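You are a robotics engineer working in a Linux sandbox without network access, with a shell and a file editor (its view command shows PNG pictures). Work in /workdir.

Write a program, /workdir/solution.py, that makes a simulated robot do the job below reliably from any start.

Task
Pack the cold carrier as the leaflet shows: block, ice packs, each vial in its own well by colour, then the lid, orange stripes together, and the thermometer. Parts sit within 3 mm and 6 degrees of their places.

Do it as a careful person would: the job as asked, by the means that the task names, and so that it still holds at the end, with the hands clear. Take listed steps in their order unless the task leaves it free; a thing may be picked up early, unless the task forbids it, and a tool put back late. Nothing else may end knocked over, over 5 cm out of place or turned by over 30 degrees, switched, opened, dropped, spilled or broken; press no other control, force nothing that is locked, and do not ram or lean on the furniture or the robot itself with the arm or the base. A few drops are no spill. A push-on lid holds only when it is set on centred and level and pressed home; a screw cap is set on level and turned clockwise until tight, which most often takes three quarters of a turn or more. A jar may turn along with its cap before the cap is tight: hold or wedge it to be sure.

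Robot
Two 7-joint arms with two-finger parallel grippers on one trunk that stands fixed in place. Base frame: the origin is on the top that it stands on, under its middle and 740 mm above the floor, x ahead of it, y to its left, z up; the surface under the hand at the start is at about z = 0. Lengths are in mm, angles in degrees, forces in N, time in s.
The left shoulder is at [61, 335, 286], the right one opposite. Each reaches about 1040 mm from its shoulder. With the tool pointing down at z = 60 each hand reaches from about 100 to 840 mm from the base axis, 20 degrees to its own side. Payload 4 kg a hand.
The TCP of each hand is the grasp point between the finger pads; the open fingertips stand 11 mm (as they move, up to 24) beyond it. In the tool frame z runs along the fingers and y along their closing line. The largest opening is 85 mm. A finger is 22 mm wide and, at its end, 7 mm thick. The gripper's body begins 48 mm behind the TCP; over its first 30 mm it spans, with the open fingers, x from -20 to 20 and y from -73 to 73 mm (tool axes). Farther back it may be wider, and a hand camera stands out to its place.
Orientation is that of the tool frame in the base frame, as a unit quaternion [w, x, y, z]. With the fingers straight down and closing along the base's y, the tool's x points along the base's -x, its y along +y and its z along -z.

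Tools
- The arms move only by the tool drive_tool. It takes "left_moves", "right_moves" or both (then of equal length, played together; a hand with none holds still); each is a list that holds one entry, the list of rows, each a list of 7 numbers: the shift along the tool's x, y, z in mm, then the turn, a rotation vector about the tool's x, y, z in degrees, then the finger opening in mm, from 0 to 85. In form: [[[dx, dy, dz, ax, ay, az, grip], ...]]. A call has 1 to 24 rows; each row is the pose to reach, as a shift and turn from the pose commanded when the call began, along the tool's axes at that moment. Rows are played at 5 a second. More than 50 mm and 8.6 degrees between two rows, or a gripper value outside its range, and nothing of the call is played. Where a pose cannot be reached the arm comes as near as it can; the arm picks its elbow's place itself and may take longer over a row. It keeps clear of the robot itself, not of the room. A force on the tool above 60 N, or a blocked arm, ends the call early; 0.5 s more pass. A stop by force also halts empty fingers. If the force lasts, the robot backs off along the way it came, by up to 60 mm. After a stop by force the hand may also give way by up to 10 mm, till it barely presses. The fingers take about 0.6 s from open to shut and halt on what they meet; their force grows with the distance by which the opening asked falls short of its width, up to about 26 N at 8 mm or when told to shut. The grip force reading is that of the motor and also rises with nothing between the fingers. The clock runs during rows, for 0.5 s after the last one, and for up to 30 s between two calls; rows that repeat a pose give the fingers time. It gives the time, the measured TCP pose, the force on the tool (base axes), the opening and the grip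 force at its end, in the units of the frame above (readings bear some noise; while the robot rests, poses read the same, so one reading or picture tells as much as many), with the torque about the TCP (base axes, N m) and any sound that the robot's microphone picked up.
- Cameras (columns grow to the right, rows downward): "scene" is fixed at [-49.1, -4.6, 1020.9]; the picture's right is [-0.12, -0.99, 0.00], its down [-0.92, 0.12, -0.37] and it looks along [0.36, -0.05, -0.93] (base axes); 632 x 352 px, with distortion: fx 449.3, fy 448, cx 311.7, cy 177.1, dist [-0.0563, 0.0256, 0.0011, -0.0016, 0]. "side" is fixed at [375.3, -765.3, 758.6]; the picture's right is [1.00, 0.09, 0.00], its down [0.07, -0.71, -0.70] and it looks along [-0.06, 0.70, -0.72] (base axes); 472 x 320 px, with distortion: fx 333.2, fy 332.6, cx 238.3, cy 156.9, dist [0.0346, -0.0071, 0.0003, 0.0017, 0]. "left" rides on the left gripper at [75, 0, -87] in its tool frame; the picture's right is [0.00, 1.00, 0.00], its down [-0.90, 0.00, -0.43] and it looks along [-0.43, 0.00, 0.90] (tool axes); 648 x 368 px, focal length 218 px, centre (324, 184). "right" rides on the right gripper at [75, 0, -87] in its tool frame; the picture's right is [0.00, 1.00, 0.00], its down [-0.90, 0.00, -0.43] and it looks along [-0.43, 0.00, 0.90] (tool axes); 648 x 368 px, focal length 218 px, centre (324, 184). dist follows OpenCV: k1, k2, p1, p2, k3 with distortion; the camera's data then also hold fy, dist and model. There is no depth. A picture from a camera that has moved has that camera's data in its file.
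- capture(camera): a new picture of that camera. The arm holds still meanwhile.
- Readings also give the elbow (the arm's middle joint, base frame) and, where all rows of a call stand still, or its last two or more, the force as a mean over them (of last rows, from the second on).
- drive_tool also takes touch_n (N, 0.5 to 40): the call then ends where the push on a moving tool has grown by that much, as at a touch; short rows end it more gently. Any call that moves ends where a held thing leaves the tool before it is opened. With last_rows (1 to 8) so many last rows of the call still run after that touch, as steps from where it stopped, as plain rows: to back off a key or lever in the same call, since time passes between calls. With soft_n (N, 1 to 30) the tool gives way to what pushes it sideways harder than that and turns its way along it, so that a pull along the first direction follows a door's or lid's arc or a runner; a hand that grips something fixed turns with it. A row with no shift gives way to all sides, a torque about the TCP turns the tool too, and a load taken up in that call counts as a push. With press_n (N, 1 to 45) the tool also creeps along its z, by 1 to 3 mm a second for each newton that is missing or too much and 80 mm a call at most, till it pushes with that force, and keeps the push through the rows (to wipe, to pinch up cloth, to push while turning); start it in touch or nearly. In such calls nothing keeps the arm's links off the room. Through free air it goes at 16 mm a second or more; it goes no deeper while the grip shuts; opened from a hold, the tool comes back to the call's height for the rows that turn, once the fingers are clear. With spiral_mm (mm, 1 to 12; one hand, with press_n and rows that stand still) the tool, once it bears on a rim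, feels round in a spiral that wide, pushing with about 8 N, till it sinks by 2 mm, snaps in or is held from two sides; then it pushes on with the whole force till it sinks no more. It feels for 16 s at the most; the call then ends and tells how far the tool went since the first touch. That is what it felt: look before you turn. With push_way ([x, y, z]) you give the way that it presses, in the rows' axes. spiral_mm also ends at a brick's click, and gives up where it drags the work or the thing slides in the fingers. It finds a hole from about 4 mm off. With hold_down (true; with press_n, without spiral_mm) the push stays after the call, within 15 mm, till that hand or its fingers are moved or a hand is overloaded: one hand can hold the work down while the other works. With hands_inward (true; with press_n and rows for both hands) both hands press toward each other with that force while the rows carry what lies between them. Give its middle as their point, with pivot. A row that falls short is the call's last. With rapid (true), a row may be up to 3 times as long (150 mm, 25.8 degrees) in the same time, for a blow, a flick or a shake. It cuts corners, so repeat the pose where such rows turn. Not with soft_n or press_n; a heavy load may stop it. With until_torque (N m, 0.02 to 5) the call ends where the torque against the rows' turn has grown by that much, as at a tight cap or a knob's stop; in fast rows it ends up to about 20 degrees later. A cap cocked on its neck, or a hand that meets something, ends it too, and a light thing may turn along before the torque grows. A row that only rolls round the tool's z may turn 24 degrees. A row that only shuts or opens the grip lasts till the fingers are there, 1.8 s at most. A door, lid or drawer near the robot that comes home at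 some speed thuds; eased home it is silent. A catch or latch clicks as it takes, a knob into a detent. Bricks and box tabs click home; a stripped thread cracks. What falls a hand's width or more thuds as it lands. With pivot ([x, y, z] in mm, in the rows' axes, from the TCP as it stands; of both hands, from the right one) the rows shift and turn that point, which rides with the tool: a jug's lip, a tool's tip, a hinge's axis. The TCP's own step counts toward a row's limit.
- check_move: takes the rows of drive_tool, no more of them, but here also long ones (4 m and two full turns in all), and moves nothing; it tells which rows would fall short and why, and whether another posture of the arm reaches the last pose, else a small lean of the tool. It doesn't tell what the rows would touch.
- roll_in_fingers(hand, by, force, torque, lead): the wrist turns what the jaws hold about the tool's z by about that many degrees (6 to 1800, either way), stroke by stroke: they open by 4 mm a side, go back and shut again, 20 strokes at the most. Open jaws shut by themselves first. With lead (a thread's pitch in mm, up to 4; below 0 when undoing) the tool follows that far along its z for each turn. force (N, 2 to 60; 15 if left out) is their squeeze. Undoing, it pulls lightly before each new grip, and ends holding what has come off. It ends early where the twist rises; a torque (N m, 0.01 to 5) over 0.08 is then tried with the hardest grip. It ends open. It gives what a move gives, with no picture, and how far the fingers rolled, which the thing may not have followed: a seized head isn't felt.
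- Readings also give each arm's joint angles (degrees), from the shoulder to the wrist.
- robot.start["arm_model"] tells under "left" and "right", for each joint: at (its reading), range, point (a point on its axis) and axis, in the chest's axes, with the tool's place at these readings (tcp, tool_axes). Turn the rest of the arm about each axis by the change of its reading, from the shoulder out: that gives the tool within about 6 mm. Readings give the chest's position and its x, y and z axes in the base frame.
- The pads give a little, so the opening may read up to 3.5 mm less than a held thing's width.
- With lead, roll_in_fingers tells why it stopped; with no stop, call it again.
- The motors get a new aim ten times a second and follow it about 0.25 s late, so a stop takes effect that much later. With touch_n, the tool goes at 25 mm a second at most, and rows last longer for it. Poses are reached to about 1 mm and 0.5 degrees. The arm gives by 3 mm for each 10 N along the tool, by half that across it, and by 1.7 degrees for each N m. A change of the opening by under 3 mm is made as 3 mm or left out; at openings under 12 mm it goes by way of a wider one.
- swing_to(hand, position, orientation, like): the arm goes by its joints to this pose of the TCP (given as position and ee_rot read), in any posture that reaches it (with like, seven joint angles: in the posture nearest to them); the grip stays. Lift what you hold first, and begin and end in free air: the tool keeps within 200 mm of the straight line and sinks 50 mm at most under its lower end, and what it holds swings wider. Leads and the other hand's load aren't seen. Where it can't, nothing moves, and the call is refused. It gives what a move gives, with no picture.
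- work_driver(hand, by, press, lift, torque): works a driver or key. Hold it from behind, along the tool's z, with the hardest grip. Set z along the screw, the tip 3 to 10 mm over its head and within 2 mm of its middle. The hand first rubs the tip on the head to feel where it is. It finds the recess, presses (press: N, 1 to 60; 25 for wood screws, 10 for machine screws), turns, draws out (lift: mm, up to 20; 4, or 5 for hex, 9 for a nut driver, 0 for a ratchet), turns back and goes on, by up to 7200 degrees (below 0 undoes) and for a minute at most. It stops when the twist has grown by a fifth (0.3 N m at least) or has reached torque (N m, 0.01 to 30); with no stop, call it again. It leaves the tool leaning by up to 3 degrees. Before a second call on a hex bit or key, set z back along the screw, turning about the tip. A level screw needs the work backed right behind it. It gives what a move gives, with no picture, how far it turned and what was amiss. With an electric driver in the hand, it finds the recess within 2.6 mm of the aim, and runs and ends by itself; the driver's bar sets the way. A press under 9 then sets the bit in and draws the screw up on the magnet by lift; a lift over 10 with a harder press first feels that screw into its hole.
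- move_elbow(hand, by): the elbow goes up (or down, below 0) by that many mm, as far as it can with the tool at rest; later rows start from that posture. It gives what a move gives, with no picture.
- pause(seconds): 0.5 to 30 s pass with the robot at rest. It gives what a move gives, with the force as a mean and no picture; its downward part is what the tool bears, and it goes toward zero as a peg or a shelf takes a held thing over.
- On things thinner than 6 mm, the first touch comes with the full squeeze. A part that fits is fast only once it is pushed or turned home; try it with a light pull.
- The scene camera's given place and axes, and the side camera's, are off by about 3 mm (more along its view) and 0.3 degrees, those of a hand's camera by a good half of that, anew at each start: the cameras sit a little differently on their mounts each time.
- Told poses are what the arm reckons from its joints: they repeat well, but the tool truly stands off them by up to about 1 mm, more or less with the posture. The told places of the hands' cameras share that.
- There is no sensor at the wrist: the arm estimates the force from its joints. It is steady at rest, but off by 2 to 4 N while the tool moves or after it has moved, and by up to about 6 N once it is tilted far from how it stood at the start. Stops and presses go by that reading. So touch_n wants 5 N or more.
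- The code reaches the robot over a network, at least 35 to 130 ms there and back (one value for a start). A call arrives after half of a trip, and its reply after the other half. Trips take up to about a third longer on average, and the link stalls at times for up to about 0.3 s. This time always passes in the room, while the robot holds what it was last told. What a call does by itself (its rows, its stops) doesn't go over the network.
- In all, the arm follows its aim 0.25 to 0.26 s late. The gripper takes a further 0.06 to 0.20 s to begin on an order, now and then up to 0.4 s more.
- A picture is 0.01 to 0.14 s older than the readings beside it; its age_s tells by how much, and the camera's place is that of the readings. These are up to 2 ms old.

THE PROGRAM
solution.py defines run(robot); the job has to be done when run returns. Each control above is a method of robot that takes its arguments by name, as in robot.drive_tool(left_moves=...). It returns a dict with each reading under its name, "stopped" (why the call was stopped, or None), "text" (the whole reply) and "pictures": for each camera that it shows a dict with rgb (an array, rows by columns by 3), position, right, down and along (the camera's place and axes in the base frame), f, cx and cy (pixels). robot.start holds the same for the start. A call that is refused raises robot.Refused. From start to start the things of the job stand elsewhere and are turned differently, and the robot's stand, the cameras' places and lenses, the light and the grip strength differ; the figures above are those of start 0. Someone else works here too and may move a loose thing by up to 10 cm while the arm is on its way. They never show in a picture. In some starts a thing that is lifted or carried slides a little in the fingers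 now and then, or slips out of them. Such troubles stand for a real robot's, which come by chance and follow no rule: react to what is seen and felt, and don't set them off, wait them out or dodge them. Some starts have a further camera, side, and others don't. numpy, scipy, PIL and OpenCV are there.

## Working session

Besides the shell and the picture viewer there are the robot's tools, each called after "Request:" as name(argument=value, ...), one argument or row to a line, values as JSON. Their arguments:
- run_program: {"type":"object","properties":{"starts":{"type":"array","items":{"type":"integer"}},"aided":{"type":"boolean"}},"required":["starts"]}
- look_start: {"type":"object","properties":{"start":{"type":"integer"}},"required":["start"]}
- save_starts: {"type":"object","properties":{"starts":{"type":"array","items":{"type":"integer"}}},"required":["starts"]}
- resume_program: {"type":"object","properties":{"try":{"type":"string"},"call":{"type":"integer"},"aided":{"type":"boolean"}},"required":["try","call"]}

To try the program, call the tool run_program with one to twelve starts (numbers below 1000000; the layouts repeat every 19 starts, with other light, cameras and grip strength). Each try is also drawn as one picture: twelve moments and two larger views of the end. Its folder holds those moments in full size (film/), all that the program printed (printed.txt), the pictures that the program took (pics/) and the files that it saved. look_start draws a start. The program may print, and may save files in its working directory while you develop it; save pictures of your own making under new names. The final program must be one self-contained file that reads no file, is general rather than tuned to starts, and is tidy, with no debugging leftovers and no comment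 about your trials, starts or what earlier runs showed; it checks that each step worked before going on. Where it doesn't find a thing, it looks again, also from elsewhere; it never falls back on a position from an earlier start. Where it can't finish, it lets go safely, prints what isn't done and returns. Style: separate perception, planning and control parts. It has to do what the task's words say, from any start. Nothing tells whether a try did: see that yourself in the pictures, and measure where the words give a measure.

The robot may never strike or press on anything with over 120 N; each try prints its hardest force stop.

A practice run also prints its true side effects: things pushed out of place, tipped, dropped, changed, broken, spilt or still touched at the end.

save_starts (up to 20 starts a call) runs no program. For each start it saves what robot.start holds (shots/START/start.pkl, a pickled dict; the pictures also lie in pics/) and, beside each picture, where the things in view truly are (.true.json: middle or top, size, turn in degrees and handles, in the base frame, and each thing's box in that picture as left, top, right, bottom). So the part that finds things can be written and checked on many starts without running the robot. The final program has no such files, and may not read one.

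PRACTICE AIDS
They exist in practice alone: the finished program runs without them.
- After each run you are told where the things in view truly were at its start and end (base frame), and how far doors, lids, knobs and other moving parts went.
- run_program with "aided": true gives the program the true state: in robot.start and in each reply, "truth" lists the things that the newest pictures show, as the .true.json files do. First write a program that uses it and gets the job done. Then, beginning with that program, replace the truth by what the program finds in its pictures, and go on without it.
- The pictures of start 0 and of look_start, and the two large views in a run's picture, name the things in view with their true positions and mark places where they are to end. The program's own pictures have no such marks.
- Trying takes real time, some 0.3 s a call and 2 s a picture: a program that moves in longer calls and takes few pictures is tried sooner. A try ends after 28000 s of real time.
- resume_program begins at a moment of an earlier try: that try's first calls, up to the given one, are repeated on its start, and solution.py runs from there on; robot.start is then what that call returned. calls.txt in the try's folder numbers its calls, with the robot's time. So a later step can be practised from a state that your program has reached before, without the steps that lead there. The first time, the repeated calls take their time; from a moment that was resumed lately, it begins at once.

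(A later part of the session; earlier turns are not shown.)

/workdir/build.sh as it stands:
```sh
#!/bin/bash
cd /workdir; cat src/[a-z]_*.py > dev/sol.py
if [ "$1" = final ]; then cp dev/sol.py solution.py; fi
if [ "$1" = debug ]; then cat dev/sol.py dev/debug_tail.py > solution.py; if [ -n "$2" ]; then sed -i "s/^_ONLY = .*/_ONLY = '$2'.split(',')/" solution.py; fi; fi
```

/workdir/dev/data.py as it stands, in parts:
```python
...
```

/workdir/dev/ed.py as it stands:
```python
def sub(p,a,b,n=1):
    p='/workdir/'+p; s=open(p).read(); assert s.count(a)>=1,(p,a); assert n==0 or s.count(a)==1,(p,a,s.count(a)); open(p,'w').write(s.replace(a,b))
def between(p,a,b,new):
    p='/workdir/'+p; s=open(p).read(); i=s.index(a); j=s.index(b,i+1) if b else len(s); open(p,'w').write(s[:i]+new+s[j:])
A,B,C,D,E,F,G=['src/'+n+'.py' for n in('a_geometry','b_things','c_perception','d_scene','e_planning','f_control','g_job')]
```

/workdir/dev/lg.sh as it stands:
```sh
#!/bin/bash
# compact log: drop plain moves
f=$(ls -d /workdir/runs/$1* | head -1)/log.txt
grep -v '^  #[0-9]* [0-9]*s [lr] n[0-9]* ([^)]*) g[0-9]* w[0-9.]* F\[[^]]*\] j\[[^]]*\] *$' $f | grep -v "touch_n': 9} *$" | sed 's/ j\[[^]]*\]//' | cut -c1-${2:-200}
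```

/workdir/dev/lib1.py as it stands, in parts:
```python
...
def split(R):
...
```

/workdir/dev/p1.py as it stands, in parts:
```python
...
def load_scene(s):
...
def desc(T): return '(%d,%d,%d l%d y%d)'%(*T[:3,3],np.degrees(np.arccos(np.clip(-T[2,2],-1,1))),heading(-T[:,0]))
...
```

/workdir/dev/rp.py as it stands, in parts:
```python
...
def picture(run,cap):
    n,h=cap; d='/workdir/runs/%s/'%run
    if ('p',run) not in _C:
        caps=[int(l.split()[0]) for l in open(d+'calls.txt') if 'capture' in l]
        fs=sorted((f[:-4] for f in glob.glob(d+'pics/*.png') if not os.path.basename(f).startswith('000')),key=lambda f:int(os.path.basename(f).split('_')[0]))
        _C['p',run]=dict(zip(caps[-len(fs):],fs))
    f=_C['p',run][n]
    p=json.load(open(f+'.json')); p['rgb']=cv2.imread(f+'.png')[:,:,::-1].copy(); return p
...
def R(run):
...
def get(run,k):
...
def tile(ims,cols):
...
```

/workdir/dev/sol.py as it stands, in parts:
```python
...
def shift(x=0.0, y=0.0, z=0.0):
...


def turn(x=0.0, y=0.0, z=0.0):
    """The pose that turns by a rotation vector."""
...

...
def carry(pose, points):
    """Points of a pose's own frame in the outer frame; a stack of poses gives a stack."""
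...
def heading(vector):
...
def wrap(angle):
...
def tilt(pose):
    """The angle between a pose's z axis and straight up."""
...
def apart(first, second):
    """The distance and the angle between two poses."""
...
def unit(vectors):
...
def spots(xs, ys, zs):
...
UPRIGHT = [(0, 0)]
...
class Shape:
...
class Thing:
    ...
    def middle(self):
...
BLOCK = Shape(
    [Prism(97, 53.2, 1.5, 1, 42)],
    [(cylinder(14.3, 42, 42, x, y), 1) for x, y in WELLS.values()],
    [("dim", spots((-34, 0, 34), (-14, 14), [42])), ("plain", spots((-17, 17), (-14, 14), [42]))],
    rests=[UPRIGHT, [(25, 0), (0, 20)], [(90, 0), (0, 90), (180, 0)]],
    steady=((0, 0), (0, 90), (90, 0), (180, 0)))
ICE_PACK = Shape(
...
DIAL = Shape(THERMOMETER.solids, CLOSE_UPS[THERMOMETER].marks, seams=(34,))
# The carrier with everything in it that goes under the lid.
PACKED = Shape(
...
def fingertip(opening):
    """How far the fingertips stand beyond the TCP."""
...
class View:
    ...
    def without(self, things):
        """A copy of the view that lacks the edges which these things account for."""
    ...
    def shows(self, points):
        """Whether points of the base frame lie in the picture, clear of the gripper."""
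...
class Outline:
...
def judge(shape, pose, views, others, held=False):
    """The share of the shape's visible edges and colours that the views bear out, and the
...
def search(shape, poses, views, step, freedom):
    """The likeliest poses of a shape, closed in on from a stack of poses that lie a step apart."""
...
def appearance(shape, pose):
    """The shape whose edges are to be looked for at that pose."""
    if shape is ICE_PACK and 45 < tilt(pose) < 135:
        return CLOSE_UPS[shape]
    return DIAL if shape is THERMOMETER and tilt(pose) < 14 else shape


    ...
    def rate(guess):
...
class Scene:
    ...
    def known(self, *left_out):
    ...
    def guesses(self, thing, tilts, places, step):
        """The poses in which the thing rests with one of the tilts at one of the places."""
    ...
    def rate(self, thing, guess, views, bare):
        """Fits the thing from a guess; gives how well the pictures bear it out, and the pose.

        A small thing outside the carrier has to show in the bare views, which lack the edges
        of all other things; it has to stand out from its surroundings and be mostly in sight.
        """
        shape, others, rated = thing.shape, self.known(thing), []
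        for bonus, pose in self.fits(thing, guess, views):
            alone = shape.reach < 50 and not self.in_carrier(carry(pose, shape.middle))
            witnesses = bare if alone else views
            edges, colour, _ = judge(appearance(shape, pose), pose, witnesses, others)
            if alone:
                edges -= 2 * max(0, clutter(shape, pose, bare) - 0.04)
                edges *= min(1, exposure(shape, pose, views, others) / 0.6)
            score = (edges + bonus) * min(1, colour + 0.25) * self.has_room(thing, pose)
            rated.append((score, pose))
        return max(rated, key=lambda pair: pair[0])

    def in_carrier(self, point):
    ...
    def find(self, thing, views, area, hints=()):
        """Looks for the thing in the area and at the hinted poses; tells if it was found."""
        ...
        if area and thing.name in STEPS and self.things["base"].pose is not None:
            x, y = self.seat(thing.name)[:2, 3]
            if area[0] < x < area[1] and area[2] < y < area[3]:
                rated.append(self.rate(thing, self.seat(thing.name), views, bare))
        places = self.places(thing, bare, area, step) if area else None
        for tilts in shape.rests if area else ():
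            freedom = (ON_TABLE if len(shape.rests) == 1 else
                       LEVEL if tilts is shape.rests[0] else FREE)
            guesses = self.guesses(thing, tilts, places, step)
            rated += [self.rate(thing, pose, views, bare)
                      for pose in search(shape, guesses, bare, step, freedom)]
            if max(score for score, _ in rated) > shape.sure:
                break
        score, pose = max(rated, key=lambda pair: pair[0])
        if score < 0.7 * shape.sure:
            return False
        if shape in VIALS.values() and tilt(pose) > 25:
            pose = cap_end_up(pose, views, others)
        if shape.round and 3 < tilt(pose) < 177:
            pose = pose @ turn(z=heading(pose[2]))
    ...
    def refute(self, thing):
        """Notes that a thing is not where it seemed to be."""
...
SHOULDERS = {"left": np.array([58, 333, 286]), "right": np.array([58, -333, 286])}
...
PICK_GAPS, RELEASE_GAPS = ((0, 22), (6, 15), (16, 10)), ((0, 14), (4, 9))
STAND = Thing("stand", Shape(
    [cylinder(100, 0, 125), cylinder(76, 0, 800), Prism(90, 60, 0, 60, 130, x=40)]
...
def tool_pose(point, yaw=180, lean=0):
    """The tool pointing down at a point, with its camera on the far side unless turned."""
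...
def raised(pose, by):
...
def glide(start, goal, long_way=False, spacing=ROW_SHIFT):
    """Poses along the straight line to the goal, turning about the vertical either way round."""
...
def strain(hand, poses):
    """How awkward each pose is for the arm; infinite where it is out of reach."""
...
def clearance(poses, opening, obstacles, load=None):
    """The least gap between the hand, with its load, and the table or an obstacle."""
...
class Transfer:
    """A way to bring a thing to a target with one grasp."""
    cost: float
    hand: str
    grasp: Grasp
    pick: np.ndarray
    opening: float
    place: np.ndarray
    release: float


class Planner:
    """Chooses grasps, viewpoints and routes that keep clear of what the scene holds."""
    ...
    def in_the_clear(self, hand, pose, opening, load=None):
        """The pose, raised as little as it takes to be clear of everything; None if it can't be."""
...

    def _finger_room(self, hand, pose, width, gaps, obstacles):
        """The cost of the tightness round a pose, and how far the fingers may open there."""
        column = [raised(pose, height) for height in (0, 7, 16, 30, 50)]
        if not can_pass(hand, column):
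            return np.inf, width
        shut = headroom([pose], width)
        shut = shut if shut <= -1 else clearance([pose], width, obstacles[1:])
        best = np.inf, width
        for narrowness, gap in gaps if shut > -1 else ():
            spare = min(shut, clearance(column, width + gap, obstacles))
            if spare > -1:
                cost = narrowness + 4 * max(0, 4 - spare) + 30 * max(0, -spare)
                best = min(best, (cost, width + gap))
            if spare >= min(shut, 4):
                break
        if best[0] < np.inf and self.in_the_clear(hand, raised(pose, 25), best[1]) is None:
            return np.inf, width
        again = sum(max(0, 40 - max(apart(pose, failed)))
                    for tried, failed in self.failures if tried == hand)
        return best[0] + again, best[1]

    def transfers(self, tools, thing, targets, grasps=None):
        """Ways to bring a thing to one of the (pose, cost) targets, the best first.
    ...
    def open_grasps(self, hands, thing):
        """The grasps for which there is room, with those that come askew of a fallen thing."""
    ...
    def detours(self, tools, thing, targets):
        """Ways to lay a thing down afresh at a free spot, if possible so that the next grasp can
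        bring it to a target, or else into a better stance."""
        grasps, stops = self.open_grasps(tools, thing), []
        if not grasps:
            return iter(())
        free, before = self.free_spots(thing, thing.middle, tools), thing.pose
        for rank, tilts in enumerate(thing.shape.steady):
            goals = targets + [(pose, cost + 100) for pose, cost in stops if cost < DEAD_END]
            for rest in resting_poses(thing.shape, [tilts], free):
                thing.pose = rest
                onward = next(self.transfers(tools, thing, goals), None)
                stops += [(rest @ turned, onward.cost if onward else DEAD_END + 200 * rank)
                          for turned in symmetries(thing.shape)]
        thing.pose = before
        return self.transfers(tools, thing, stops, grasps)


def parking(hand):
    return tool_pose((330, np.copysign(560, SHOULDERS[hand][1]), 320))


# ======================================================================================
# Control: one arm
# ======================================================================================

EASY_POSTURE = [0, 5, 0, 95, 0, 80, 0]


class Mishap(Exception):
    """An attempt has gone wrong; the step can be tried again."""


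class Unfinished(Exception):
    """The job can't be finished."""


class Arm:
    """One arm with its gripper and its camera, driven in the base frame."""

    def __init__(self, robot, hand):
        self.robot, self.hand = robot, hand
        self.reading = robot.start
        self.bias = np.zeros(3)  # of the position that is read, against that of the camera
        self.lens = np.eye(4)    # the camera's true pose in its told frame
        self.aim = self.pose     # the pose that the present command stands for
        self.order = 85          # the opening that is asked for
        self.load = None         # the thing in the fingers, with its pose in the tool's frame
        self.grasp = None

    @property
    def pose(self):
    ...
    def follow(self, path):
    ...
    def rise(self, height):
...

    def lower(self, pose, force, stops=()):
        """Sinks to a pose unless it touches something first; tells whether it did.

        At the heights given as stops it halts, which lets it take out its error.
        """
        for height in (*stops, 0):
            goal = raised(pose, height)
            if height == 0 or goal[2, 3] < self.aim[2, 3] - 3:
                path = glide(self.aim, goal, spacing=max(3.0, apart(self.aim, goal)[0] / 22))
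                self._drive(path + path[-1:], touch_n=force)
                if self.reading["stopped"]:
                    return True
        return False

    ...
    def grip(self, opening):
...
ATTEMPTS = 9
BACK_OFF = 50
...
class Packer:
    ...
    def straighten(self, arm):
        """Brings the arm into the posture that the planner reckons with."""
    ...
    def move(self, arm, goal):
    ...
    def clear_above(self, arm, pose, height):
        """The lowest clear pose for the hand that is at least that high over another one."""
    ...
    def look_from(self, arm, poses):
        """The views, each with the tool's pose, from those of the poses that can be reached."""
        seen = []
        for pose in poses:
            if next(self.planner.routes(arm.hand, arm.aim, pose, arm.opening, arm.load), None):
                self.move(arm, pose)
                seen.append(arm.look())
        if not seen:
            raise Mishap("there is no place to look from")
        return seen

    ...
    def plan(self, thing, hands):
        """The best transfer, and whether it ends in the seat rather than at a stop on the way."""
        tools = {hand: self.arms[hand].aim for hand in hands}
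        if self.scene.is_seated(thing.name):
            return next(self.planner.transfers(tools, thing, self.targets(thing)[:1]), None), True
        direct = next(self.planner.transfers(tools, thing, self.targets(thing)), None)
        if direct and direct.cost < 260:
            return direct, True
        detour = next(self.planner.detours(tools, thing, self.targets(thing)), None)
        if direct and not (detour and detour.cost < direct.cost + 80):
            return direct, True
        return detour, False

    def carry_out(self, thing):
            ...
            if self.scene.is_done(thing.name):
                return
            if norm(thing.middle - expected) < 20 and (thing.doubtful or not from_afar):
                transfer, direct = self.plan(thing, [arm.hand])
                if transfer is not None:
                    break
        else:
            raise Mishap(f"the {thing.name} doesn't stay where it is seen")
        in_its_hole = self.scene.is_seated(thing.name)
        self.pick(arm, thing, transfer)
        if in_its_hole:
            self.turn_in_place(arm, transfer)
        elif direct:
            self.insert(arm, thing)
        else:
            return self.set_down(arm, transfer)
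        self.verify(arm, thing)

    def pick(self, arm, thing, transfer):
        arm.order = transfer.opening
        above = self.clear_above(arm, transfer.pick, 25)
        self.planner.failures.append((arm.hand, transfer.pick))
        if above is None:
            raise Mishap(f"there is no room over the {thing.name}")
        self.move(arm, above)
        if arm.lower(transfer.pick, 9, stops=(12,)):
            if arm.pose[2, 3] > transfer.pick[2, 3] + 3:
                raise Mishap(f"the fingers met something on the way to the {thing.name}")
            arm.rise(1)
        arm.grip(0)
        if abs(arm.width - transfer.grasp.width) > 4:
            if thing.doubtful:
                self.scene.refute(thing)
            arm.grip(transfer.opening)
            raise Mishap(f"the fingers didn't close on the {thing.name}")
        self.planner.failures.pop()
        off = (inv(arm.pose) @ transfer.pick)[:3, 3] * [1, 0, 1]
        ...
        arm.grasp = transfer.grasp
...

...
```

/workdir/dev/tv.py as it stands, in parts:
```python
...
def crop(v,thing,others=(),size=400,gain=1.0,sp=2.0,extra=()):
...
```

```bash
cd /workdir && cp -r src bak/src_final2 && cat > dev/e1.py <<'E'
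from ed import *
sub(E,'''    """A way to bring a thing to a target with one grasp."""
''','''    """A way to bring a thing to a target with one grasp, or with none by pushing it."""
''')
sub(E,'''        return self.transfers(tools, thing, stops, grasps)

''','''        return self.transfers(tools, thing, stops, grasps)

    def _strokes(self, hands, thing, way, distance):
        """The strokes of the shut fingers that push a thing along a way and meet nothing else."""
        rear = ((thing.middle - carry(thing.pose, thing.shape.skin)) @ way).max()
        point = thing.middle - (rear + PUSHER + RUN_UP) * way + [0, 0, fingertip(0) - 3]
        for hand, yaw in itertools.product(hands, (0, 180)):
            start, obstacles = tool_pose(point, heading(way) + yaw), self.obstacles(hand, thing)
            touch, end = (shift(*(RUN_UP + length) * way) @ start for length in (0, distance))
            column = [raised(start, height) for height in (0, 10, 25, 50)]
            stroke = glide(touch, end, spacing=10)
            load = Thing(thing.name, thing.shape, inv(touch) @ thing.pose)
            cost = strain(hand, np.array([start, end])).sum() + self._setbacks(hand, start)
            if (cost < np.inf and clearance(column + stroke, 0, obstacles) > 1
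                    and self.in_the_clear(hand, raised(start, 25), 0) is not None
                    and clearance(stroke, 0, obstacles, load)
                    > min(0, clearance([touch], 0, obstacles, load)) - 3):
                yield Transfer(cost, hand, None, start, 60, end, 0)

    def pushes(self, hands, thing):
        """Ways to push a cornered thing to where there is room to take it; short and square ones
        first."""
        before = thing.pose
        square = heading(before[:, np.abs(before[2, :3]).argmin()])
        for distance, angle in sorted(itertools.product(range(30, 181, 30), range(0, 360, 15)),
                                      key=lambda push: push[0] + 2 * abs(wrap(4 * push[1]) / 4)):
            way = turn(z=square + angle)[:3, 0]
            strokes = list(self._strokes(hands, thing, way, distance))
            thing.pose = shift(*distance * way) @ before
            helps = strokes and self.open_grasps(hands, thing)
            thing.pose = before
            if helps:
                yield min(strokes, key=lambda stroke: stroke.cost)

''')
sub(E,'''        again = sum(max(0, 40 - max(apart(pose, failed)))
                    for tried, failed in self.failures if tried == hand)
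        return best[0] + again, best[1]
''','''        return best[0] + self._setbacks(hand, pose), best[1]
''')
sub(E,'''    def _finger_room(self''','''    def _setbacks(self, hand, pose):
        """The cost of a pose for being like those at which something has gone wrong."""
        return sum(max(0, 40 - max(apart(pose, failed)))
                   for tried, failed in self.failures if tried == hand)

    def _finger_room(self''')
sub(E,'''STAND = Thing(''','''PUSHER, RUN_UP = 12, 7  # half the fingers' width, and the gap at which they begin a push
STAND = Thing(''')
sub(G,'''            return direct, True
        return detour, False
''','''            return direct, True
        return detour or next(self.planner.pushes(tools, thing), None), False
''')
sub(G,'''        in_its_hole = self.scene''','''        if transfer.grasp is None:
            return self.push(arm, thing, transfer)
        in_its_hole = self.scene''')
between(G,'''    def pick(self''','''        arm.grip(0)
''','''    def reach(self, arm, thing, pose):
        """Comes down to a pose at a thing. It counts as a failure till that is taken back."""
        above = self.clear_above(arm, pose, 25)
        self.planner.failures.append((arm.hand, pose))
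        if above is None:
            raise Mishap(f"there is no room over the {thing.name}")
        self.move(arm, above)
        if arm.lower(pose, 9, stops=(12,)):
            if arm.pose[2, 3] > pose[2, 3] + 3:
                raise Mishap(f"the fingers met something on the way to the {thing.name}")
            arm.rise(1)

    def push(self, arm, thing, transfer):
        if thing.doubtful and self.attempts[thing] < ATTEMPTS / 2:
            self.scene.refute(thing)
            raise Mishap(f"the {thing.name} can't be taken where it seems to be")
        arm.order = 0
        self.reach(arm, thing, transfer.pick)
        arm.lower(transfer.place, 15)
        way = (arm.pose - transfer.pick)[:3, 3] * [1, 1, 0]
        thing.pose = shift(*(way - RUN_UP * unit(way))) @ thing.pose
        arm.follow([shift(*-5 * unit(way)) @ arm.aim])
        arm.rise(BACK_OFF)

    def pick(self, arm, thing, transfer):
        arm.order = transfer.opening
        self.reach(arm, thing, transfer.pick)
''')
sub(F,'''"""Sinks to a pose unless it touches something first; tells whether it did.

        At the heights given as stops it halts, which lets it take out its error.''','''"""Goes gently to a pose unless it touches something first; tells whether it did.

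        At the heights given as stops it halts, which lets it take out its error.''')
sub(F,'def lower(','def ease_to(')
sub(G,'arm.lower(','arm.ease_to(',0)
E
cd dev && python3 e1.py && cd .. && cat >> dev/debug_tail.py <<'E'
E
sed -i 's/for n in ("carry_out", "pick",/for n in ("carry_out", "push", "pick",/' dev/debug_tail.py && ./build.sh debug block && awk 'length>100' dev/sol.py; cat > dev/t1.py <<'E'
from mock import *
for tl in (160,):
    S=load_scene(57+0 if 0 else 76); P=Planner(S)
    print({n:t.middle.round() for n,t in S.things.items() if t.pose is not None and n in('base','first board','second board','block')})
    S.things['base'].pose=shift(408,-63,0)@turn(z=1)
    b=S.things['block']; b.pose=shift(408,-158,30)@turn(z=2)@turn(x=tl)@shift(z=-21)
    print(carry(b.pose,BLOCK.skin)[:,2].min())
    tools={h:parking(h) for h in SHOULDERS}
    t=time.time(); print(len(P.open_grasps(tools,b)))
    for tr in itertools.islice(P.pushes(tools,b),3): print(tr.hand,tr.cost,desc(tr.pick),desc(tr.place),time.time()-t)
E
cd dev && OMP_NUM_THREADS=1 python3 t1.py
```

```text
{'base': array([408., -65.,  26.]), 'first board': array([387., 206.,   7.]), 'second board': array([ 386., -309.,   20.]), 'block': array([ 457., -205.,   38.])}
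1.1687191510331374
0
right 3.299128029413433 (475,-155,50 l0 y-178) (408,-158,50 l0 y-178) 1.9751017093658447
right 9.577838969695934 (475,-155,50 l0 y-178) (378,-159,50 l0 y-178) 3.27030873298645
right 15.760677299325382 (475,-155,50 l0 y-178) (348,-160,50 l0 y-178) 4.7607879638671875
```

Request:
run_program(
  starts=[209],
  aided=true,
)

```text
start 209: the program ran to its end; ended at 118 s after 83 calls; force stops 0; side effects: none; picture: runs/040_start209/film.png
truly, at the start (base frame, mm): cold carrier base middle [408.0, -63.0, 26.0], turned 1.0 degrees; cold block middle [458.0, -204.0, 37.0], turned 87.0 degrees; cold carrier lid middle [447.0, 208.0, 63.0], turned -90.0 degrees; frozen vial middle [362.0, -233.0, 29.0], turned -90.0 degrees; frozen vial middle [362.0, -308.0, 29.0], turned -90.0 degrees; frozen vial middle [337.0, -446.0, 25.0], turned 2.0 degrees; frozen vial middle [297.0, -233.0, 29.0], turned -90.0 degrees; frozen vial middle [240.0, -323.0, 25.0], turned 106.0 degrees; frozen vial middle [251.0, -446.0, 25.0], turned -2.0 degrees; ice pack middle [307.0, 258.0, 37.0], turned -90.0 degrees; ice pack middle [307.0, 158.0, 37.0], turned -90.0 degrees; dial thermometer middle [462.0, -383.0, 28.0], turned -90.0 degrees; vial board middle [387.0, -308.0, 19.0], turned -90.0 degrees; ice pack board middle [387.0, 208.0, 8.0], turned -90.0 degrees; cold carrier leaflet middle [644.0, -50.0, 133.0], turned -90.0 degrees
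truly, at the end (base frame, mm): cold carrier base middle [408.0, -63.0, 26.0], turned 1.0 degrees; cold block middle [408.0, -63.0, 45.0], turned 1.0 degrees; cold carrier lid middle [447.0, 208.0, 63.0], turned -90.0 degrees; frozen vial middle [362.0, -233.0, 29.0], turned -90.0 degrees; frozen vial middle [362.0, -308.0, 29.0], turned -90.0 degrees; frozen vial middle [337.0, -446.0, 25.0], turned 2.0 degrees; frozen vial middle [297.0, -233.0, 29.0], turned -90.0 degrees; frozen vial middle [240.0, -323.0, 25.0], turned 106.0 degrees; frozen vial middle [251.0, -446.0, 25.0], turned -2.0 degrees; ice pack middle [307.0, 258.0, 37.0], turned -90.0 degrees; ice pack middle [307.0, 158.0, 37.0], turned -90.0 degrees; dial thermometer middle [462.0, -383.0, 28.0], turned -90.0 degrees; teal t-shirt middle [404.0, 480.0, 49.0], its own corners (two of the hem, then the upper outer ends) [[413.0, 387.0, 10.0], [385.0, 490.0, 7.0], [534.0, 399.0, 17.0], [344.0, 412.0, 6.0]], the middle of its top edge [436.0, 589.0, 10.0], 12% lying open; laundry basket middle [427.0, 488.0, 43.0], turned 0.0 degrees; vial board middle [387.0, -308.0, 19.0], turned -90.0 degrees
The carrier is packed.
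calls 83 time 118.4 cpu 48
```

Request:
resume_program(
  try="039_start209",
  call=67,
  aided=true,
)

```text
start 209: the program ran to its end; ended at 371 s after 192 calls; force stops 0; side effects: none; picture: runs/041_start209/film.png
truly, at the start (base frame, mm): cold carrier base middle [408.0, -63.0, 26.0], turned 1.0 degrees; cold block middle [458.0, -204.0, 37.0], turned 87.0 degrees; cold carrier lid middle [447.0, 208.0, 63.0], turned -90.0 degrees; frozen vial middle [362.0, -233.0, 29.0], turned -90.0 degrees; frozen vial middle [362.0, -308.0, 29.0], turned -90.0 degrees; frozen vial middle [337.0, -446.0, 25.0], turned 2.0 degrees; frozen vial middle [297.0, -233.0, 29.0], turned -90.0 degrees; frozen vial middle [240.0, -323.0, 25.0], turned 106.0 degrees; frozen vial middle [251.0, -446.0, 25.0], turned -2.0 degrees; ice pack middle [307.0, 258.0, 37.0], turned -90.0 degrees; ice pack middle [307.0, 158.0, 37.0], turned -90.0 degrees; dial thermometer middle [462.0, -383.0, 28.0], turned -90.0 degrees; vial board middle [387.0, -308.0, 19.0], turned -90.0 degrees; ice pack board middle [387.0, 208.0, 8.0], turned -90.0 degrees; cold carrier leaflet middle [644.0, -50.0, 133.0], turned -90.0 degrees
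truly, at the end (base frame, mm): cold carrier base middle [408.0, -63.0, 26.0], turned 1.0 degrees; cold block middle [408.0, -158.0, 30.0], turned 2.0 degrees; cold carrier lid middle [447.0, 208.0, 63.0], turned -90.0 degrees; frozen vial middle [362.0, -233.0, 29.0], turned -90.0 degrees; frozen vial middle [362.0, -308.0, 29.0], turned -90.0 degrees; frozen vial middle [337.0, -446.0, 25.0], turned 2.0 degrees; frozen vial middle [297.0, -233.0, 29.0], turned -90.0 degrees; frozen vial middle [240.0, -323.0, 25.0], turned 106.0 degrees; frozen vial middle [251.0, -446.0, 25.0], turned -2.0 degrees; ice pack middle [307.0, 258.0, 37.0], turned -90.0 degrees; ice pack middle [307.0, 158.0, 37.0], turned -90.0 degrees; dial thermometer middle [462.0, -383.0, 28.0], turned -90.0 degrees; teal t-shirt middle [404.0, 480.0, 49.0], its own corners (two of the hem, then the upper outer ends) [[413.0, 387.0, 10.0], [385.0, 490.0, 7.0], [534.0, 399.0, 17.0], [344.0, 412.0, 6.0]], the middle of its top edge [436.0, 589.0, 10.0], 12% lying open; laundry basket middle [427.0, 488.0, 43.0], turned 0.0 degrees; vial board middle [387.0, -308.0, 19.0], turned -90.0 degrees
Trying again: the block is not where it was.
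Trying again: the block can't be taken where it seems to be.
Trying again: the block is not where it was.
Trying again: there is no place to look from.
Trying again: there is no place to look from.
Trying again: there is no place to look from.
Trying again: there is no place to look from.
Trying again: there is no place to look from.
Trying again: there is no place to look from.
Stopped: the block won't go in. Not done: block.
calls 192 time 371.4 cpu 140
```

```bash
cd /workdir/dev && ./lg.sh 041 220 | head -90; cat tv.py | head -40; cat patch.py
```

```text
  #3 106s r swing_to n1 (379.7,-333.8,350.0 l0 y180) g0 w85.2 F[1, 1, -1] {'hand': 'right', 'position': [380.0, -333.0, 350.0], 'orientation': [0.0, 1.0, -6.123233995736766e-17, 0.0], 'like': [0, 5, 0, 95, 0, 80, 0]}
  #26 125s l swing_to n1 (380.0,333.2,350.1 l0 y180) g0 w85.2 F[0, -1, 0] {'hand': 'left', 'position': [380.0, 333.0, 350.0], 'orientation': [0.0, 1.0, -6.123233995736766e-17, 0.0], 'like': [0, 5, 0, 95, 0, 80, 0]}
find[0] base ok 0.63/0.33 hint 0.00 [408.7,-62.9,25.2 t0.0 y0.7] err(0.7,0.1,-0.8) true t0 y1.0  1.6s
find[1] leaflet ok 0.64/0.37 hint 0.00 [666.3,-50.1,109.8 t60.0 y-90.0]  0.8s
find[2] lid ok 0.75/0.11 hint 0.00 [448.1,207.8,62.1 t0.2 y-90.1] err(1.1,-0.2,-0.9) true t0 y-90.0  2.0s
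find[3] first board ok 0.71/0.57 hint 0.00 [388.0,207.8,6.8 t0.0 y-90.1]  2.4s
find[4] second board ok 0.57/0.29 hint 0.00 [387.0,-308.5,7.2 t0.2 y90.0]  2.0s
find[5] basket ok 0.74/0.33 hint 0.00 [428.2,487.6,44.6 t0.1 y-180.0]  1.0s
find[6] block ok 0.38/0.34 hint 0.00 [630.2,618.3,50.3 t99.6 y44.1] err(222.2,776.3,20.3) true t155 y2.0 DOUBT  22.3s
find[7] first ice pack ok 0.65/0.63 hint 0.00 [307.8,157.7,36.0 t0.0 y-89.8] err(0.8,-0.3,-1.0) true t0 y-90.0  2.8s
find[8] second ice pack ok 0.63/0.08 hint 0.00 [307.6,258.1,35.9 t0.0 y89.9] err(0.6,0.1,-1.1) true t0 y-90.0  2.5s
find[9] green vial ok 0.46/-0.00 hint 0.00 [336.9,-446.4,25.8 t0.0 y-9.6] err(-0.1,-0.4,0.8) true t0 y2.0  0.6s
find[10] red vial ok 0.64/0.40 hint 0.00 [297.6,-233.5,28.6 t0.0 y4.4] err(0.6,-0.5,-0.4) true t0 y-90.0  0.9s
find[11] yellow vial ok 0.44/0.00 hint 0.00 [251.0,-446.3,25.8 t0.0 y2.0] err(-0.0,-0.3,0.8) true t0 y-2.0  0.6s
find[12] black vial ok 0.57/0.08 hint 0.00 [362.4,-233.4,28.7 t0.0 y6.8] err(0.4,-0.4,-0.3) true t0 y-90.0  3.7s
find[13] blue vial ok 0.63/0.06 hint 0.00 [362.4,-308.5,28.7 t0.0 y-1.6] err(0.4,-0.5,-0.3) true t0 y-90.0  3.2s
find[14] thermometer ok 0.63/0.23 hint 0.00 [462.5,-383.6,27.4 t0.0 y1.9] err(0.5,-0.6,-0.6) true t0 y-90.0  3.2s
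find[15] white vial ok 0.40/0.17 hint 0.00 [240.5,-323.2,25.7 t0.0 y-9.1] err(0.5,-0.2,0.7) true t0 y106.0  3.8s
== carry_out block
== inspect left block 
find[16] block NOT FOUND 0.29/0.19 hint 0.00 [683.7,648.2,24.5 t90.0 y-89.5] err(275.7,806.2,-5.5) true t155 y2.0  1.6s
!! MISHAP the block is not where it was
== recover 
== carry_out block
== seek block
find[17] block NOT FOUND 0.19/0.16 hint 0.00 [699.6,723.2,27.0 t90.1 y-89.9] err(291.6,881.2,-3.0) true t155 y2.0  3.6s
find[18] block ok 0.35/0.32 hint 0.00 [408.1,-157.6,29.6 t26.7 y-178.7] err(0.1,0.4,-0.4) true t155 y2.0 DOUBT  21.4s
== inspect right block 
find[19] block ok 0.40/0.38 hint 0.39 [408.0,-158.3,30.9 t27.4 y-178.7] err(0.0,-0.3,0.9) true t155 y2.0 DOUBT  1.5s
== push right block c15 pick(476.4,-156.8,52.0 l0 y-179) place(349.4,-159.6,52.0 l0 y-179) o60/0
!! MISHAP the block can't be taken where it seems to be
== recover 
== carry_out block
== seek block
find[20] block NOT FOUND 0.22/0.21 hint 0.00 [516.4,-328.2,40.8 t90.1 y90.2] err(108.4,-170.2,10.8) true t155 y2.0  4.4s
find[21] block ok 0.52/0.35 hint 0.00 [635.3,647.7,25.6 t99.3 y-89.9] err(227.3,805.7,-4.4) true t155 y2.0  22.8s
== inspect left block 
  #162 check: left hand would fall short: row 10, 11, 12, 13, 14, 15, 16, 17, 18, 19 (row 10: joint 1 at its end (1 is at the shoulder); short by 13.0 mm and 6.0 degrees; another posture of the arm reaches the last pose)
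  #163 check: left hand would fall short: row 11, 12, 13, 14, 15, 16, 17, 18, 19, 20, 21, 22 (row 11: joint 1 at its end (1 is at the shoulder); short by 5.0 mm and 3.0 degrees; another posture of the arm reaches the las
  #164 check: left hand would fall short: row 6, 7, 8, 9, 10, 11, 12 (row 6: joint 1 at its end (1 is at the shoulder); short by 13.0 mm and 6.0 degrees; another posture of the arm reaches the last pose)
  #165 check: left hand would fall short: row 6, 7, 8, 9, 10, 11, 12 (row 6: joint 1 at its end (1 is at the shoulder); short by 26.0 mm and 13.0 degrees; another posture of the arm reaches the last pose)
  #166 check: left hand would fall short: row 5, 6, 7, 8, 9, 10, 11, 12, 13 (row 5: joint 1, 6 at its end (1 is at the shoulder); short by 13.0 mm and 6.0 degrees; another posture of the arm reaches the last pose)
  #167 check: left hand would fall short: row 11, 12, 13, 14, 15, 16, 17, 18, 19 (row 11: joint 1 at its end (1 is at the shoulder); short by 6.0 mm and 3.0 degrees; another posture of the arm reaches the last pose)
  #168 check: left hand would fall short: row 9, 10, 11, 12, 13, 14, 15, 16, 17, 18, 19, 20 (row 9: joint 1 at its end (1 is at the shoulder); short by 6.0 mm and 3.0 degrees; another posture of the arm reaches the last 
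  #169 check: left hand would fall short: row 11, 12, 13, 14, 15, 16, 17 (row 11: joint 1 at its end (1 is at the shoulder); short by 6.0 mm and 3.0 degrees; another posture of the arm reaches the last pose)
  #172 343s l swing_to n1 (379.9,333.2,349.8 l0 y180) g0 w64.3 F[-1, 1, 0] {'hand': 'left', 'position': [380.0, 333.0, 350.0], 'orientation': [0.0, 1.0, -6.123233995736766e-17, 0.0], 'like': [0, 5, 0, 95, 0, 80, 0]}
find[22] block ok 0.39/0.03 hint 0.03 [601.5,735.4,25.6 t180.0 y-90.2] err(193.5,893.4,-4.4) true t155 y2.0 DOUBT  1.6s
== inspect left block 
find[23] block NOT FOUND 0.22/0.20 hint 0.06 [610.5,812.3,30.2 t90.1 y-89.9] err(202.5,970.3,0.2) true t155 y2.0  1.6s
!! MISHAP the block is not where it was
== recover 
== carry_out block
== seek block
!! MISHAP there is no place to look from
== recover 
== carry_out block
== seek block
!! MISHAP there is no place to look from
== recover 
== carry_out block
== seek block
!! MISHAP there is no place to look from
== recover 
== carry_out block
== seek block
!! MISHAP there is no place to look from
== recover 
== carry_out block
== seek block
!! MISHAP there is no place to look from
== recover 
== carry_out block
== seek block
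!! MISHAP there is no place to look from
== recover 
== leave 
  #190 369s l swing_to n1 (379.6,333.3,349.9 l0 y-180) g0 w85.2 F[-1, -1, 1] {'hand': 'left', 'position': [380.0, 333.0, 350.0], 'orientation': [0.0, 1.0, -6.123233995736766e-17, 0.0], 'like': [0, 5, 0, 95, 0, 80, 0]}
import sys; sys.path.insert(0,'/workdir/dev')
from data import *
from sol import *
import sol, time
import fcal3, fcal
def told(p):
    T=np.eye(4); T[:3,0]=p['right']; T[:3,1]=p['down']; T[:3,2]=p['along']; T[:3,3]=p['position']
    U,_,V=np.linalg.svd(T[:3,:3]); T[:3,:3]=U@V; return T
def views(P):
    cal={}
    for h in('left','right'):
        E=[fcal.one(p,np.array([11.45,42.87,44.25,49.5,-26.13]),1)[0] for p in P if p['hand']==h and p['read'][h+'_gripper_width']>84][:5]
        if not E: continue
        e=np.median(E,0); cal[h]=shift(*(CAMERA_MOUNT[:3,:3].T@e[:3]))@turn(*e[3:6])
    V=[]
    for p in P:
        v=View(p,told(p)@cal[p['hand']],p['read'][p['hand']+'_gripper_width']); v.name=p['file'].split('/')[-1][1:-4]; v.hand=p['hand']; V.append(v)
    return V
SHAPES=dict(base=BASE,block=BLOCK,lid=LID,th=THERMOMETER,vb=BOARD,ib=BOARD,ice0=ICE_PACK,ice1=ICE_PACK,**VIALS)
def true_things(D):
    out={}
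    for k,sh in SHAPES.items():
        t=D[k]; h={'vb':38}.get(k,t['size'][2])
        out[k]=Thing(k,sh,shift(*t['centre'])@turn(z=t['yaw'])@turn(x=t['tilt'])@shift(z=-h/2))
    return out
def draw(v,thing,others=(),im=None,s=1,o=(0,0),col=(0,255,0),sp=2.0):
    ol=Outline.of(thing.shape,sp); pts,_,uv,al,ln=(a[0] for a in ol.project(v,thing.pose[None]))
    use=(ln>0)&~ol.hidden(v,thing.pose,pts,others)
    for q in uv[use]: 
        x,y=np.round((q-o+.5)*s-.5).astype(int)
        if 0<=y<im.shape[0]-1 and 0<=x<im.shape[1]-1: im[y:y+1+(s>3),x:x+1+(s>3)]=col
def crop(v,thing,others=(),size=400,gain=1.0,sp=2.0,extra=()):
    c=carry(inv(v.camera),thing.middle); uv=v.pixels(c); r=int(thing.shape.reach*1.25*v.focal/c[2])+4
    o=np.round(uv-r).astype(int); im=cv2.getRectSubPix(np.clip(v.rgb[:,:,::-1]*gain,0,255).astype('u1'),(2*r+1,2*r+1),tuple(map(float,o+r)))
    s=size/(2*r+1); im=cv2.resize(im,(size,size),interpolation=cv2.INTER_CUBIC)
    if sp: draw(v,thing,others,im,s,o,sp=sp)
    for t in extra: draw(v,t,others,im,s,o,(0,0,255),sp=sp)
    return im
LEVEL=(20,20,.3,.1,.1,20); FREE=(20,20,20,20,20,20)
import sol
_find,_rate=sol.Scene.find,sol.Scene.rate
def find(self,*a,**k):
    self.rated=[]; return _find(self,*a,**k)
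def rate(self,*a,**k):
    r=_rate(self,*a,**k); self.__dict__.setdefault('rated',[]).append(r); return r
sol.Scene.find,sol.Scene.rate=find,rate
```

```bash
cd /workdir/dev && cat > t2.py <<'E'
from rp import *
ims=[]
for k in (6,18,19,21):
    r,V,S=get('041',k); th=S.things['block']; O=S.known(th); bare=[v.without(O) for v in V]
    true=shift(408,-158,30)@turn(z=2)@turn(x=155)@shift(z=-21)
    for g in (true, true@shift(z=21.5)@turn(x=180)@shift(z=-21.5)):
        sc,p=S.rate(th,g,V,bare); print(k,round(sc,2),np.round(judge(BLOCK,p,V,O),2),carry(p,BLOCK.middle).round(1),round(tilt(p)))
    if k==19:
        T=Thing('b',BLOCK,S.rate(th,true,V,bare)[1])
        for v in V: ims+= [crop(v,T,O,330),crop(v,T,O,330,sp=0)]
    if k==21:
        T=Thing('b',BLOCK,shift(635.3,647.7,25.6)@turn(z=-90)@turn(x=99)@shift(z=-21))
        for v in [v for v in V if v.shows(T.middle).any()][-2:]: ims+= [crop(v,T,O,330),cv2.resize(v.rgb[:,:368,::-1].astype('u1'),(330,330))]
cv2.imwrite('/workdir/view/rp.png',tile(ims,4))
E
OMP_NUM_THREADS=1 python3 t2.py
```

```text
Traceback (most recent call last):
  File "/workdir/dev/t2.py", line 4, in <module>
    r,V,S=get('041',k); th=S.things['block']; O=S.known(th); bare=[v.without(O) for v in V]
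          ~~~^^^^^^^^^
  File "/workdir/dev/rp.py", line 35, in get
    run,rec=R(run); r=rec[k]; V=mkviews(run,r['views'])
                                ~~~~~~~^^^^^^^^^^^^^^^^
  File "/workdir/dev/rp.py", line 20, in mkviews
    v=View(picture(run,d['cap']),d['camera'],d['opening']); v.distance=d['distance']; v.cap=d['cap']
           ~~~~~~~^^^^^^^^^^^^^^
  File "/workdir/dev/rp.py", line 14, in picture
    f=_C['p',run][n]
      ~~~~~~~~~~~^^^
KeyError: 6
```

View /workdir/view/rp.png

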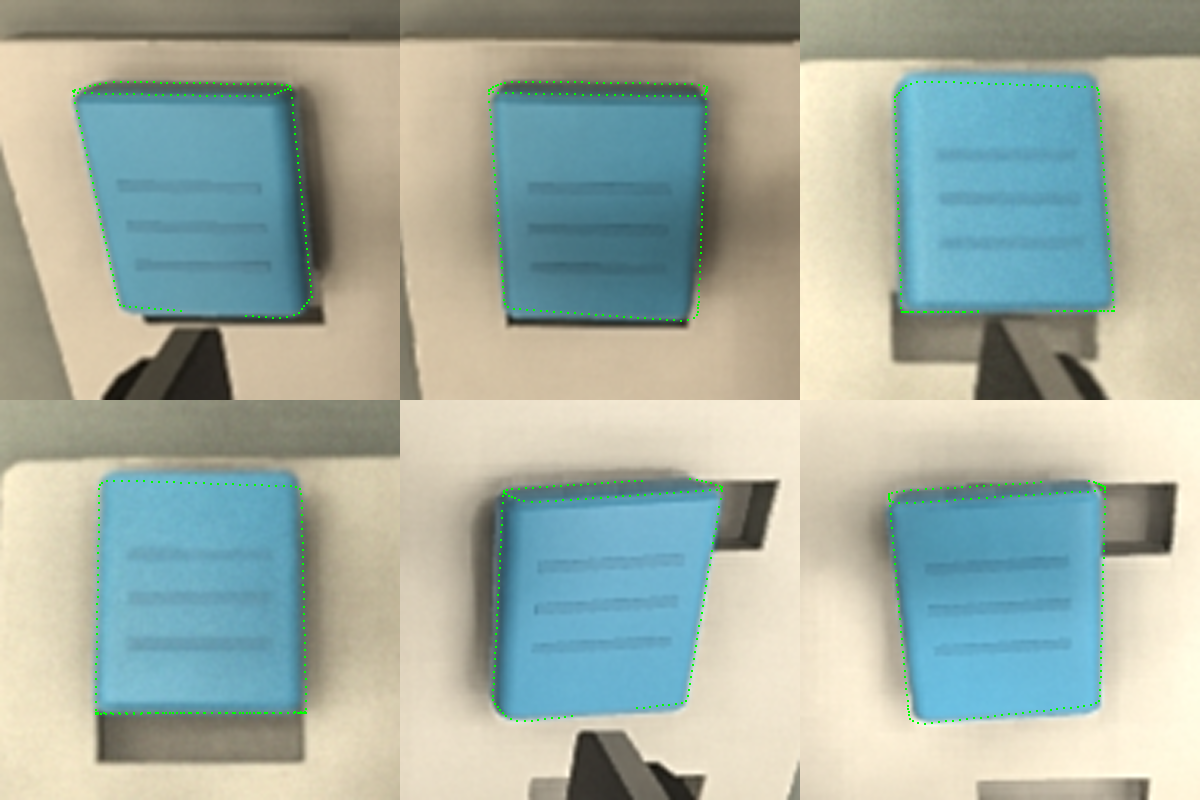

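```bash
cd /workdir/dev && python3 - <<'E'
from ed import *
sub('dev/rp.py',"""        caps=[int(l.split()[0]) for l in open(d+'calls.txt') if 'capture' in l]
""","""        L=[l for l in open(d+'calls.txt') if l[:1].isdigit()]; off=int(L[-1].split()[0])-int(open(d+'printed.txt').read().split('calls ')[-1].split()[0])
        caps=[int(l.split()[0])-off for l in L if 'capture' in l]
""")
E
OMP_NUM_THREADS=1 python3 t2.py
```

```text
6 0.58 [6.70000e-01 6.20000e-01 2.33302e+03] [ 408.1 -157.7   29. ] 153
6 0.34 [4.0000e-01 5.9000e-01 4.0335e+03] [ 407.9 -156.9   28.3] 23
18 0.57 [6.80000e-01 6.00000e-01 2.49508e+03] [ 408.1 -157.9   30.3] 154
18 0.35 [4.1000e-01 6.0000e-01 4.0821e+03] [ 407.9 -157.4   29.1] 27
19 0.6 [6.2000e-01 7.2000e-01 6.3762e+02] [ 407.8 -158.2   29.2] 157
19 0.41 [4.4000e-01 6.6000e-01 9.3017e+02] [ 407.8 -158.2   29.1] 23
21 0.58 [6.9000e-01 6.0000e-01 2.4243e+03] [ 408.  -157.8   29.3] 153
21 0.35 [4.20000e-01 6.00000e-01 4.09151e+03] [ 407.9 -157.7   29.4] 27
```

View /workdir/view/rp.png

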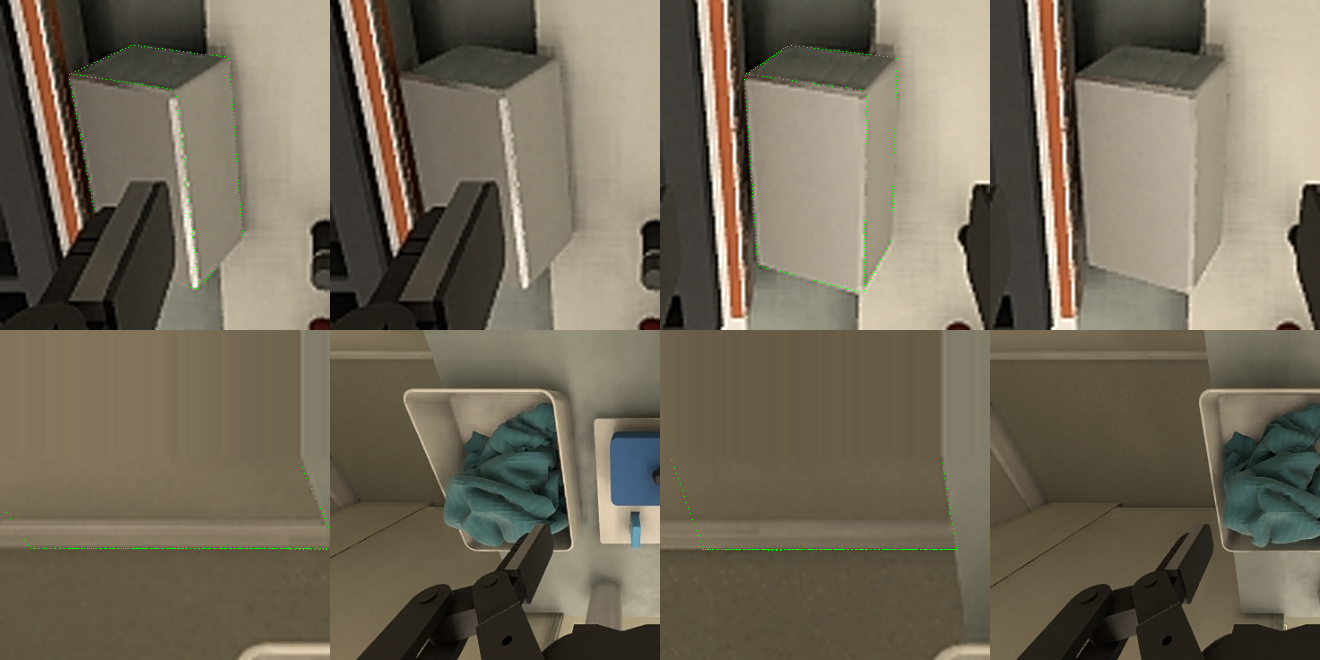

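```bash
cd /workdir/dev && cat > e1.py <<'E'
from ed import *
sub(B,'''    rests=[UPRIGHT, [(25, 0), (0, 20)], [(90, 0), (0, 90), (180, 0)]],
''','''    rests=[UPRIGHT, [(25, 0), (0, 20)], [(55, 0), (90, 0), (0, 90)],
           [(180, 0), (155, 0), (120, 0), (0, 160)]],
''')
sub(B,'''# The carrier with everything''','''# A block whose wells don't face up.
BLANK_BLOCK = Shape(BLOCK.solids, BLOCK.marks, [("plain", spots((-25, 25), [0], [21]))])
# The carrier with everything''')
sub(D,'''    return DIAL if shape''','''    if shape is BLOCK and tilt(pose) > 70:
        return BLANK_BLOCK
    return DIAL if shape''')
sub(D,'''            guesses = self.guesses(thing, tilts, places, step)
            rated += [self.rate(thing, pose, views, bare)
                      for pose in search(shape, guesses, bare, step, freedom)]
''','''            guesses = self.guesses(thing, tilts, places, step)
            found = search(appearance(shape, turn(*tilts[-1])), guesses, bare, step, freedom)
            rated += [self.rate(thing, pose, views, bare) for pose in found]
''')
sub(D,'''            alone = shape.reach < 50 and not self.in_carrier(carry(pose, shape.middle))
''','''            loose = shape.reach < 80 and not self.in_carrier(carry(pose, shape.middle))
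            alone = loose and shape.reach < 50
''')
sub(D,'''                edges *= min(1, exposure''','''            if loose:
                edges *= min(1, exposure''')
sub(G,'''        if not seen:
            raise Mishap("there is no place to look from")''','''        if not seen:
            self.straighten(arm)
            raise Mishap("there is no place to look from")''')
E
python3 e1.py; ../build.sh; cat > t2.py <<'E'
from rp import *
for k in (6,18,19,21):
    r,V,S=get('041',k); th=S.things['block']; t=time.time(); ok=S.find(th,V,r['area'],r['hints']); Rr=sorted(S.rated,key=lambda q:-q[0])
    print(k,ok,[(round(s,2),carry(p,BLOCK.middle).round().tolist(),round(tilt(p))) for s,p in Rr[:3]],'%.0fs'%(time.time()-t))
E
cat > t1.py <<'E'
from rp import *
for d in sorted(glob.glob('/workdir/runs/03[1-8]*/rec.pkl'))[int(sys.argv[1])::2]:
    run=d.split('/')[-2]; _,rec=R(run); out=[]
    for k,r in enumerate(rec):
        if r['kind']=='find' and r['name']=='block' and r['area']:
            r,V,S=get(run,k); th=S.things['block']; O=S.known(th); bare=[v.without(O) for v in V]
            t=[t for t in r['truth'] if t['name']=='cold block']
            if not t or t[0]['tilt']>5: continue
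            t=t[0]; p=shift(*t['centre'])@turn(z=t['yaw'])@shift(z=-21)
            out.append('%.2f/%.2f'%(S.rate(th,p,V,bare)[0],S.rate(th,p@shift(z=43)@turn(x=180),V,bare)[0]))
    print(run[-3:],*out,end=' | ',flush=True)
E
export OMP_NUM_THREADS=1 OPENBLAS_NUM_THREADS=1; python3 t2.py; (python3 t1.py 0 > /tmp/o0 & python3 t1.py 1 > /tmp/o1; wait; cat /tmp/o0 /tmp/o1)
```

```text
6 True [(np.float64(0.47), [638.0, 648.0, 26.0], 90), (np.float64(0.34), [408.0, -158.0, 29.0], 23), (np.float64(0.34), [408.0, -157.0, 28.0], 23)] 20s
18 True [(np.float64(0.69), [408.0, -158.0, 29.0], 153), (np.float64(0.67), [408.0, -158.0, 30.0], 154), (np.float64(0.37), [645.0, 645.0, 27.0], 170)] 28s
19 True [(np.float64(0.62), [408.0, -158.0, 29.0], 157), (np.float64(0.58), [408.0, -158.0, 30.0], 153), (np.float64(0.4), [408.0, -159.0, 31.0], 24)] 2s
21 False [(np.float64(0.31), [645.0, 641.0, 32.0], 18), (np.float64(0.29), [636.0, 648.0, 25.0], 90), (np.float64(0.26), [645.0, 645.0, 26.0], 8)] 29s
135 0.64/0.64 0.79/0.79 | 137 0.68/0.70 0.70/0.70 | 139 0.68/0.69 0.65/0.68 0.78/0.77 0.68/0.70 | 141 0.62/0.63 0.77/0.78 | 143 0.61/0.63 0.78/0.77 | 145 0.65/0.66 0.77/0.78 | 147 0.61/0.62 0.69/0.70 | 149 0.56/0.55 0.67/0.64 | 151 0.68/0.69 0.74/0.73 | 153 0.59/0.61 0.77/0.76 0.71/0.68 0.78/0.77 | 155 0.68/0.69 0.69/0.70 | 157 0.61/0.60 0.78/0.77 | 159 0.60/0.59 0.79/0.77 | 161 0.68/0.71 0.78/0.77 | 163 0.58/0.59 0.65/0.66 | 205 0.56/0.55 0.61/0.63 | 166 0.66/0.68 0.65/0.64 | 168 0.58/0.57 0.64/0.62 | 170 0.58/0.61 0.71/0.69 | 136 0.68/0.69 0.69/0.69 | 138 0.46/0.48 0.77/0.78 | 140 0.44/0.44 0.75/0.71 0.78/0.77 | 142 0.63/0.66 0.78/0.78 | 144 0.65/0.64 0.65/0.65 | 146 0.58/0.58 0.65/0.67 | 148 0.56/0.55 0.61/0.57 | 150 0.65/0.66 0.64/0.67 | 152 0.66/0.68 0.64/0.62 | 154 0.62/0.63 0.80/0.80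 | 156 0.63/0.65 0.71/0.74 | 158 0.69/0.69 0.70/0.76 | 160 0.64/0.64 0.79/0.77 | 162 0.67/0.69 0.78/0.78 | 164 0.61/0.63 0.74/0.74 | 165 0.58/0.59 0.59/0.56 | 167 0.60/0.60 0.70/0.74 | 169 0.64/0.65 0.66/0.68 | 
```

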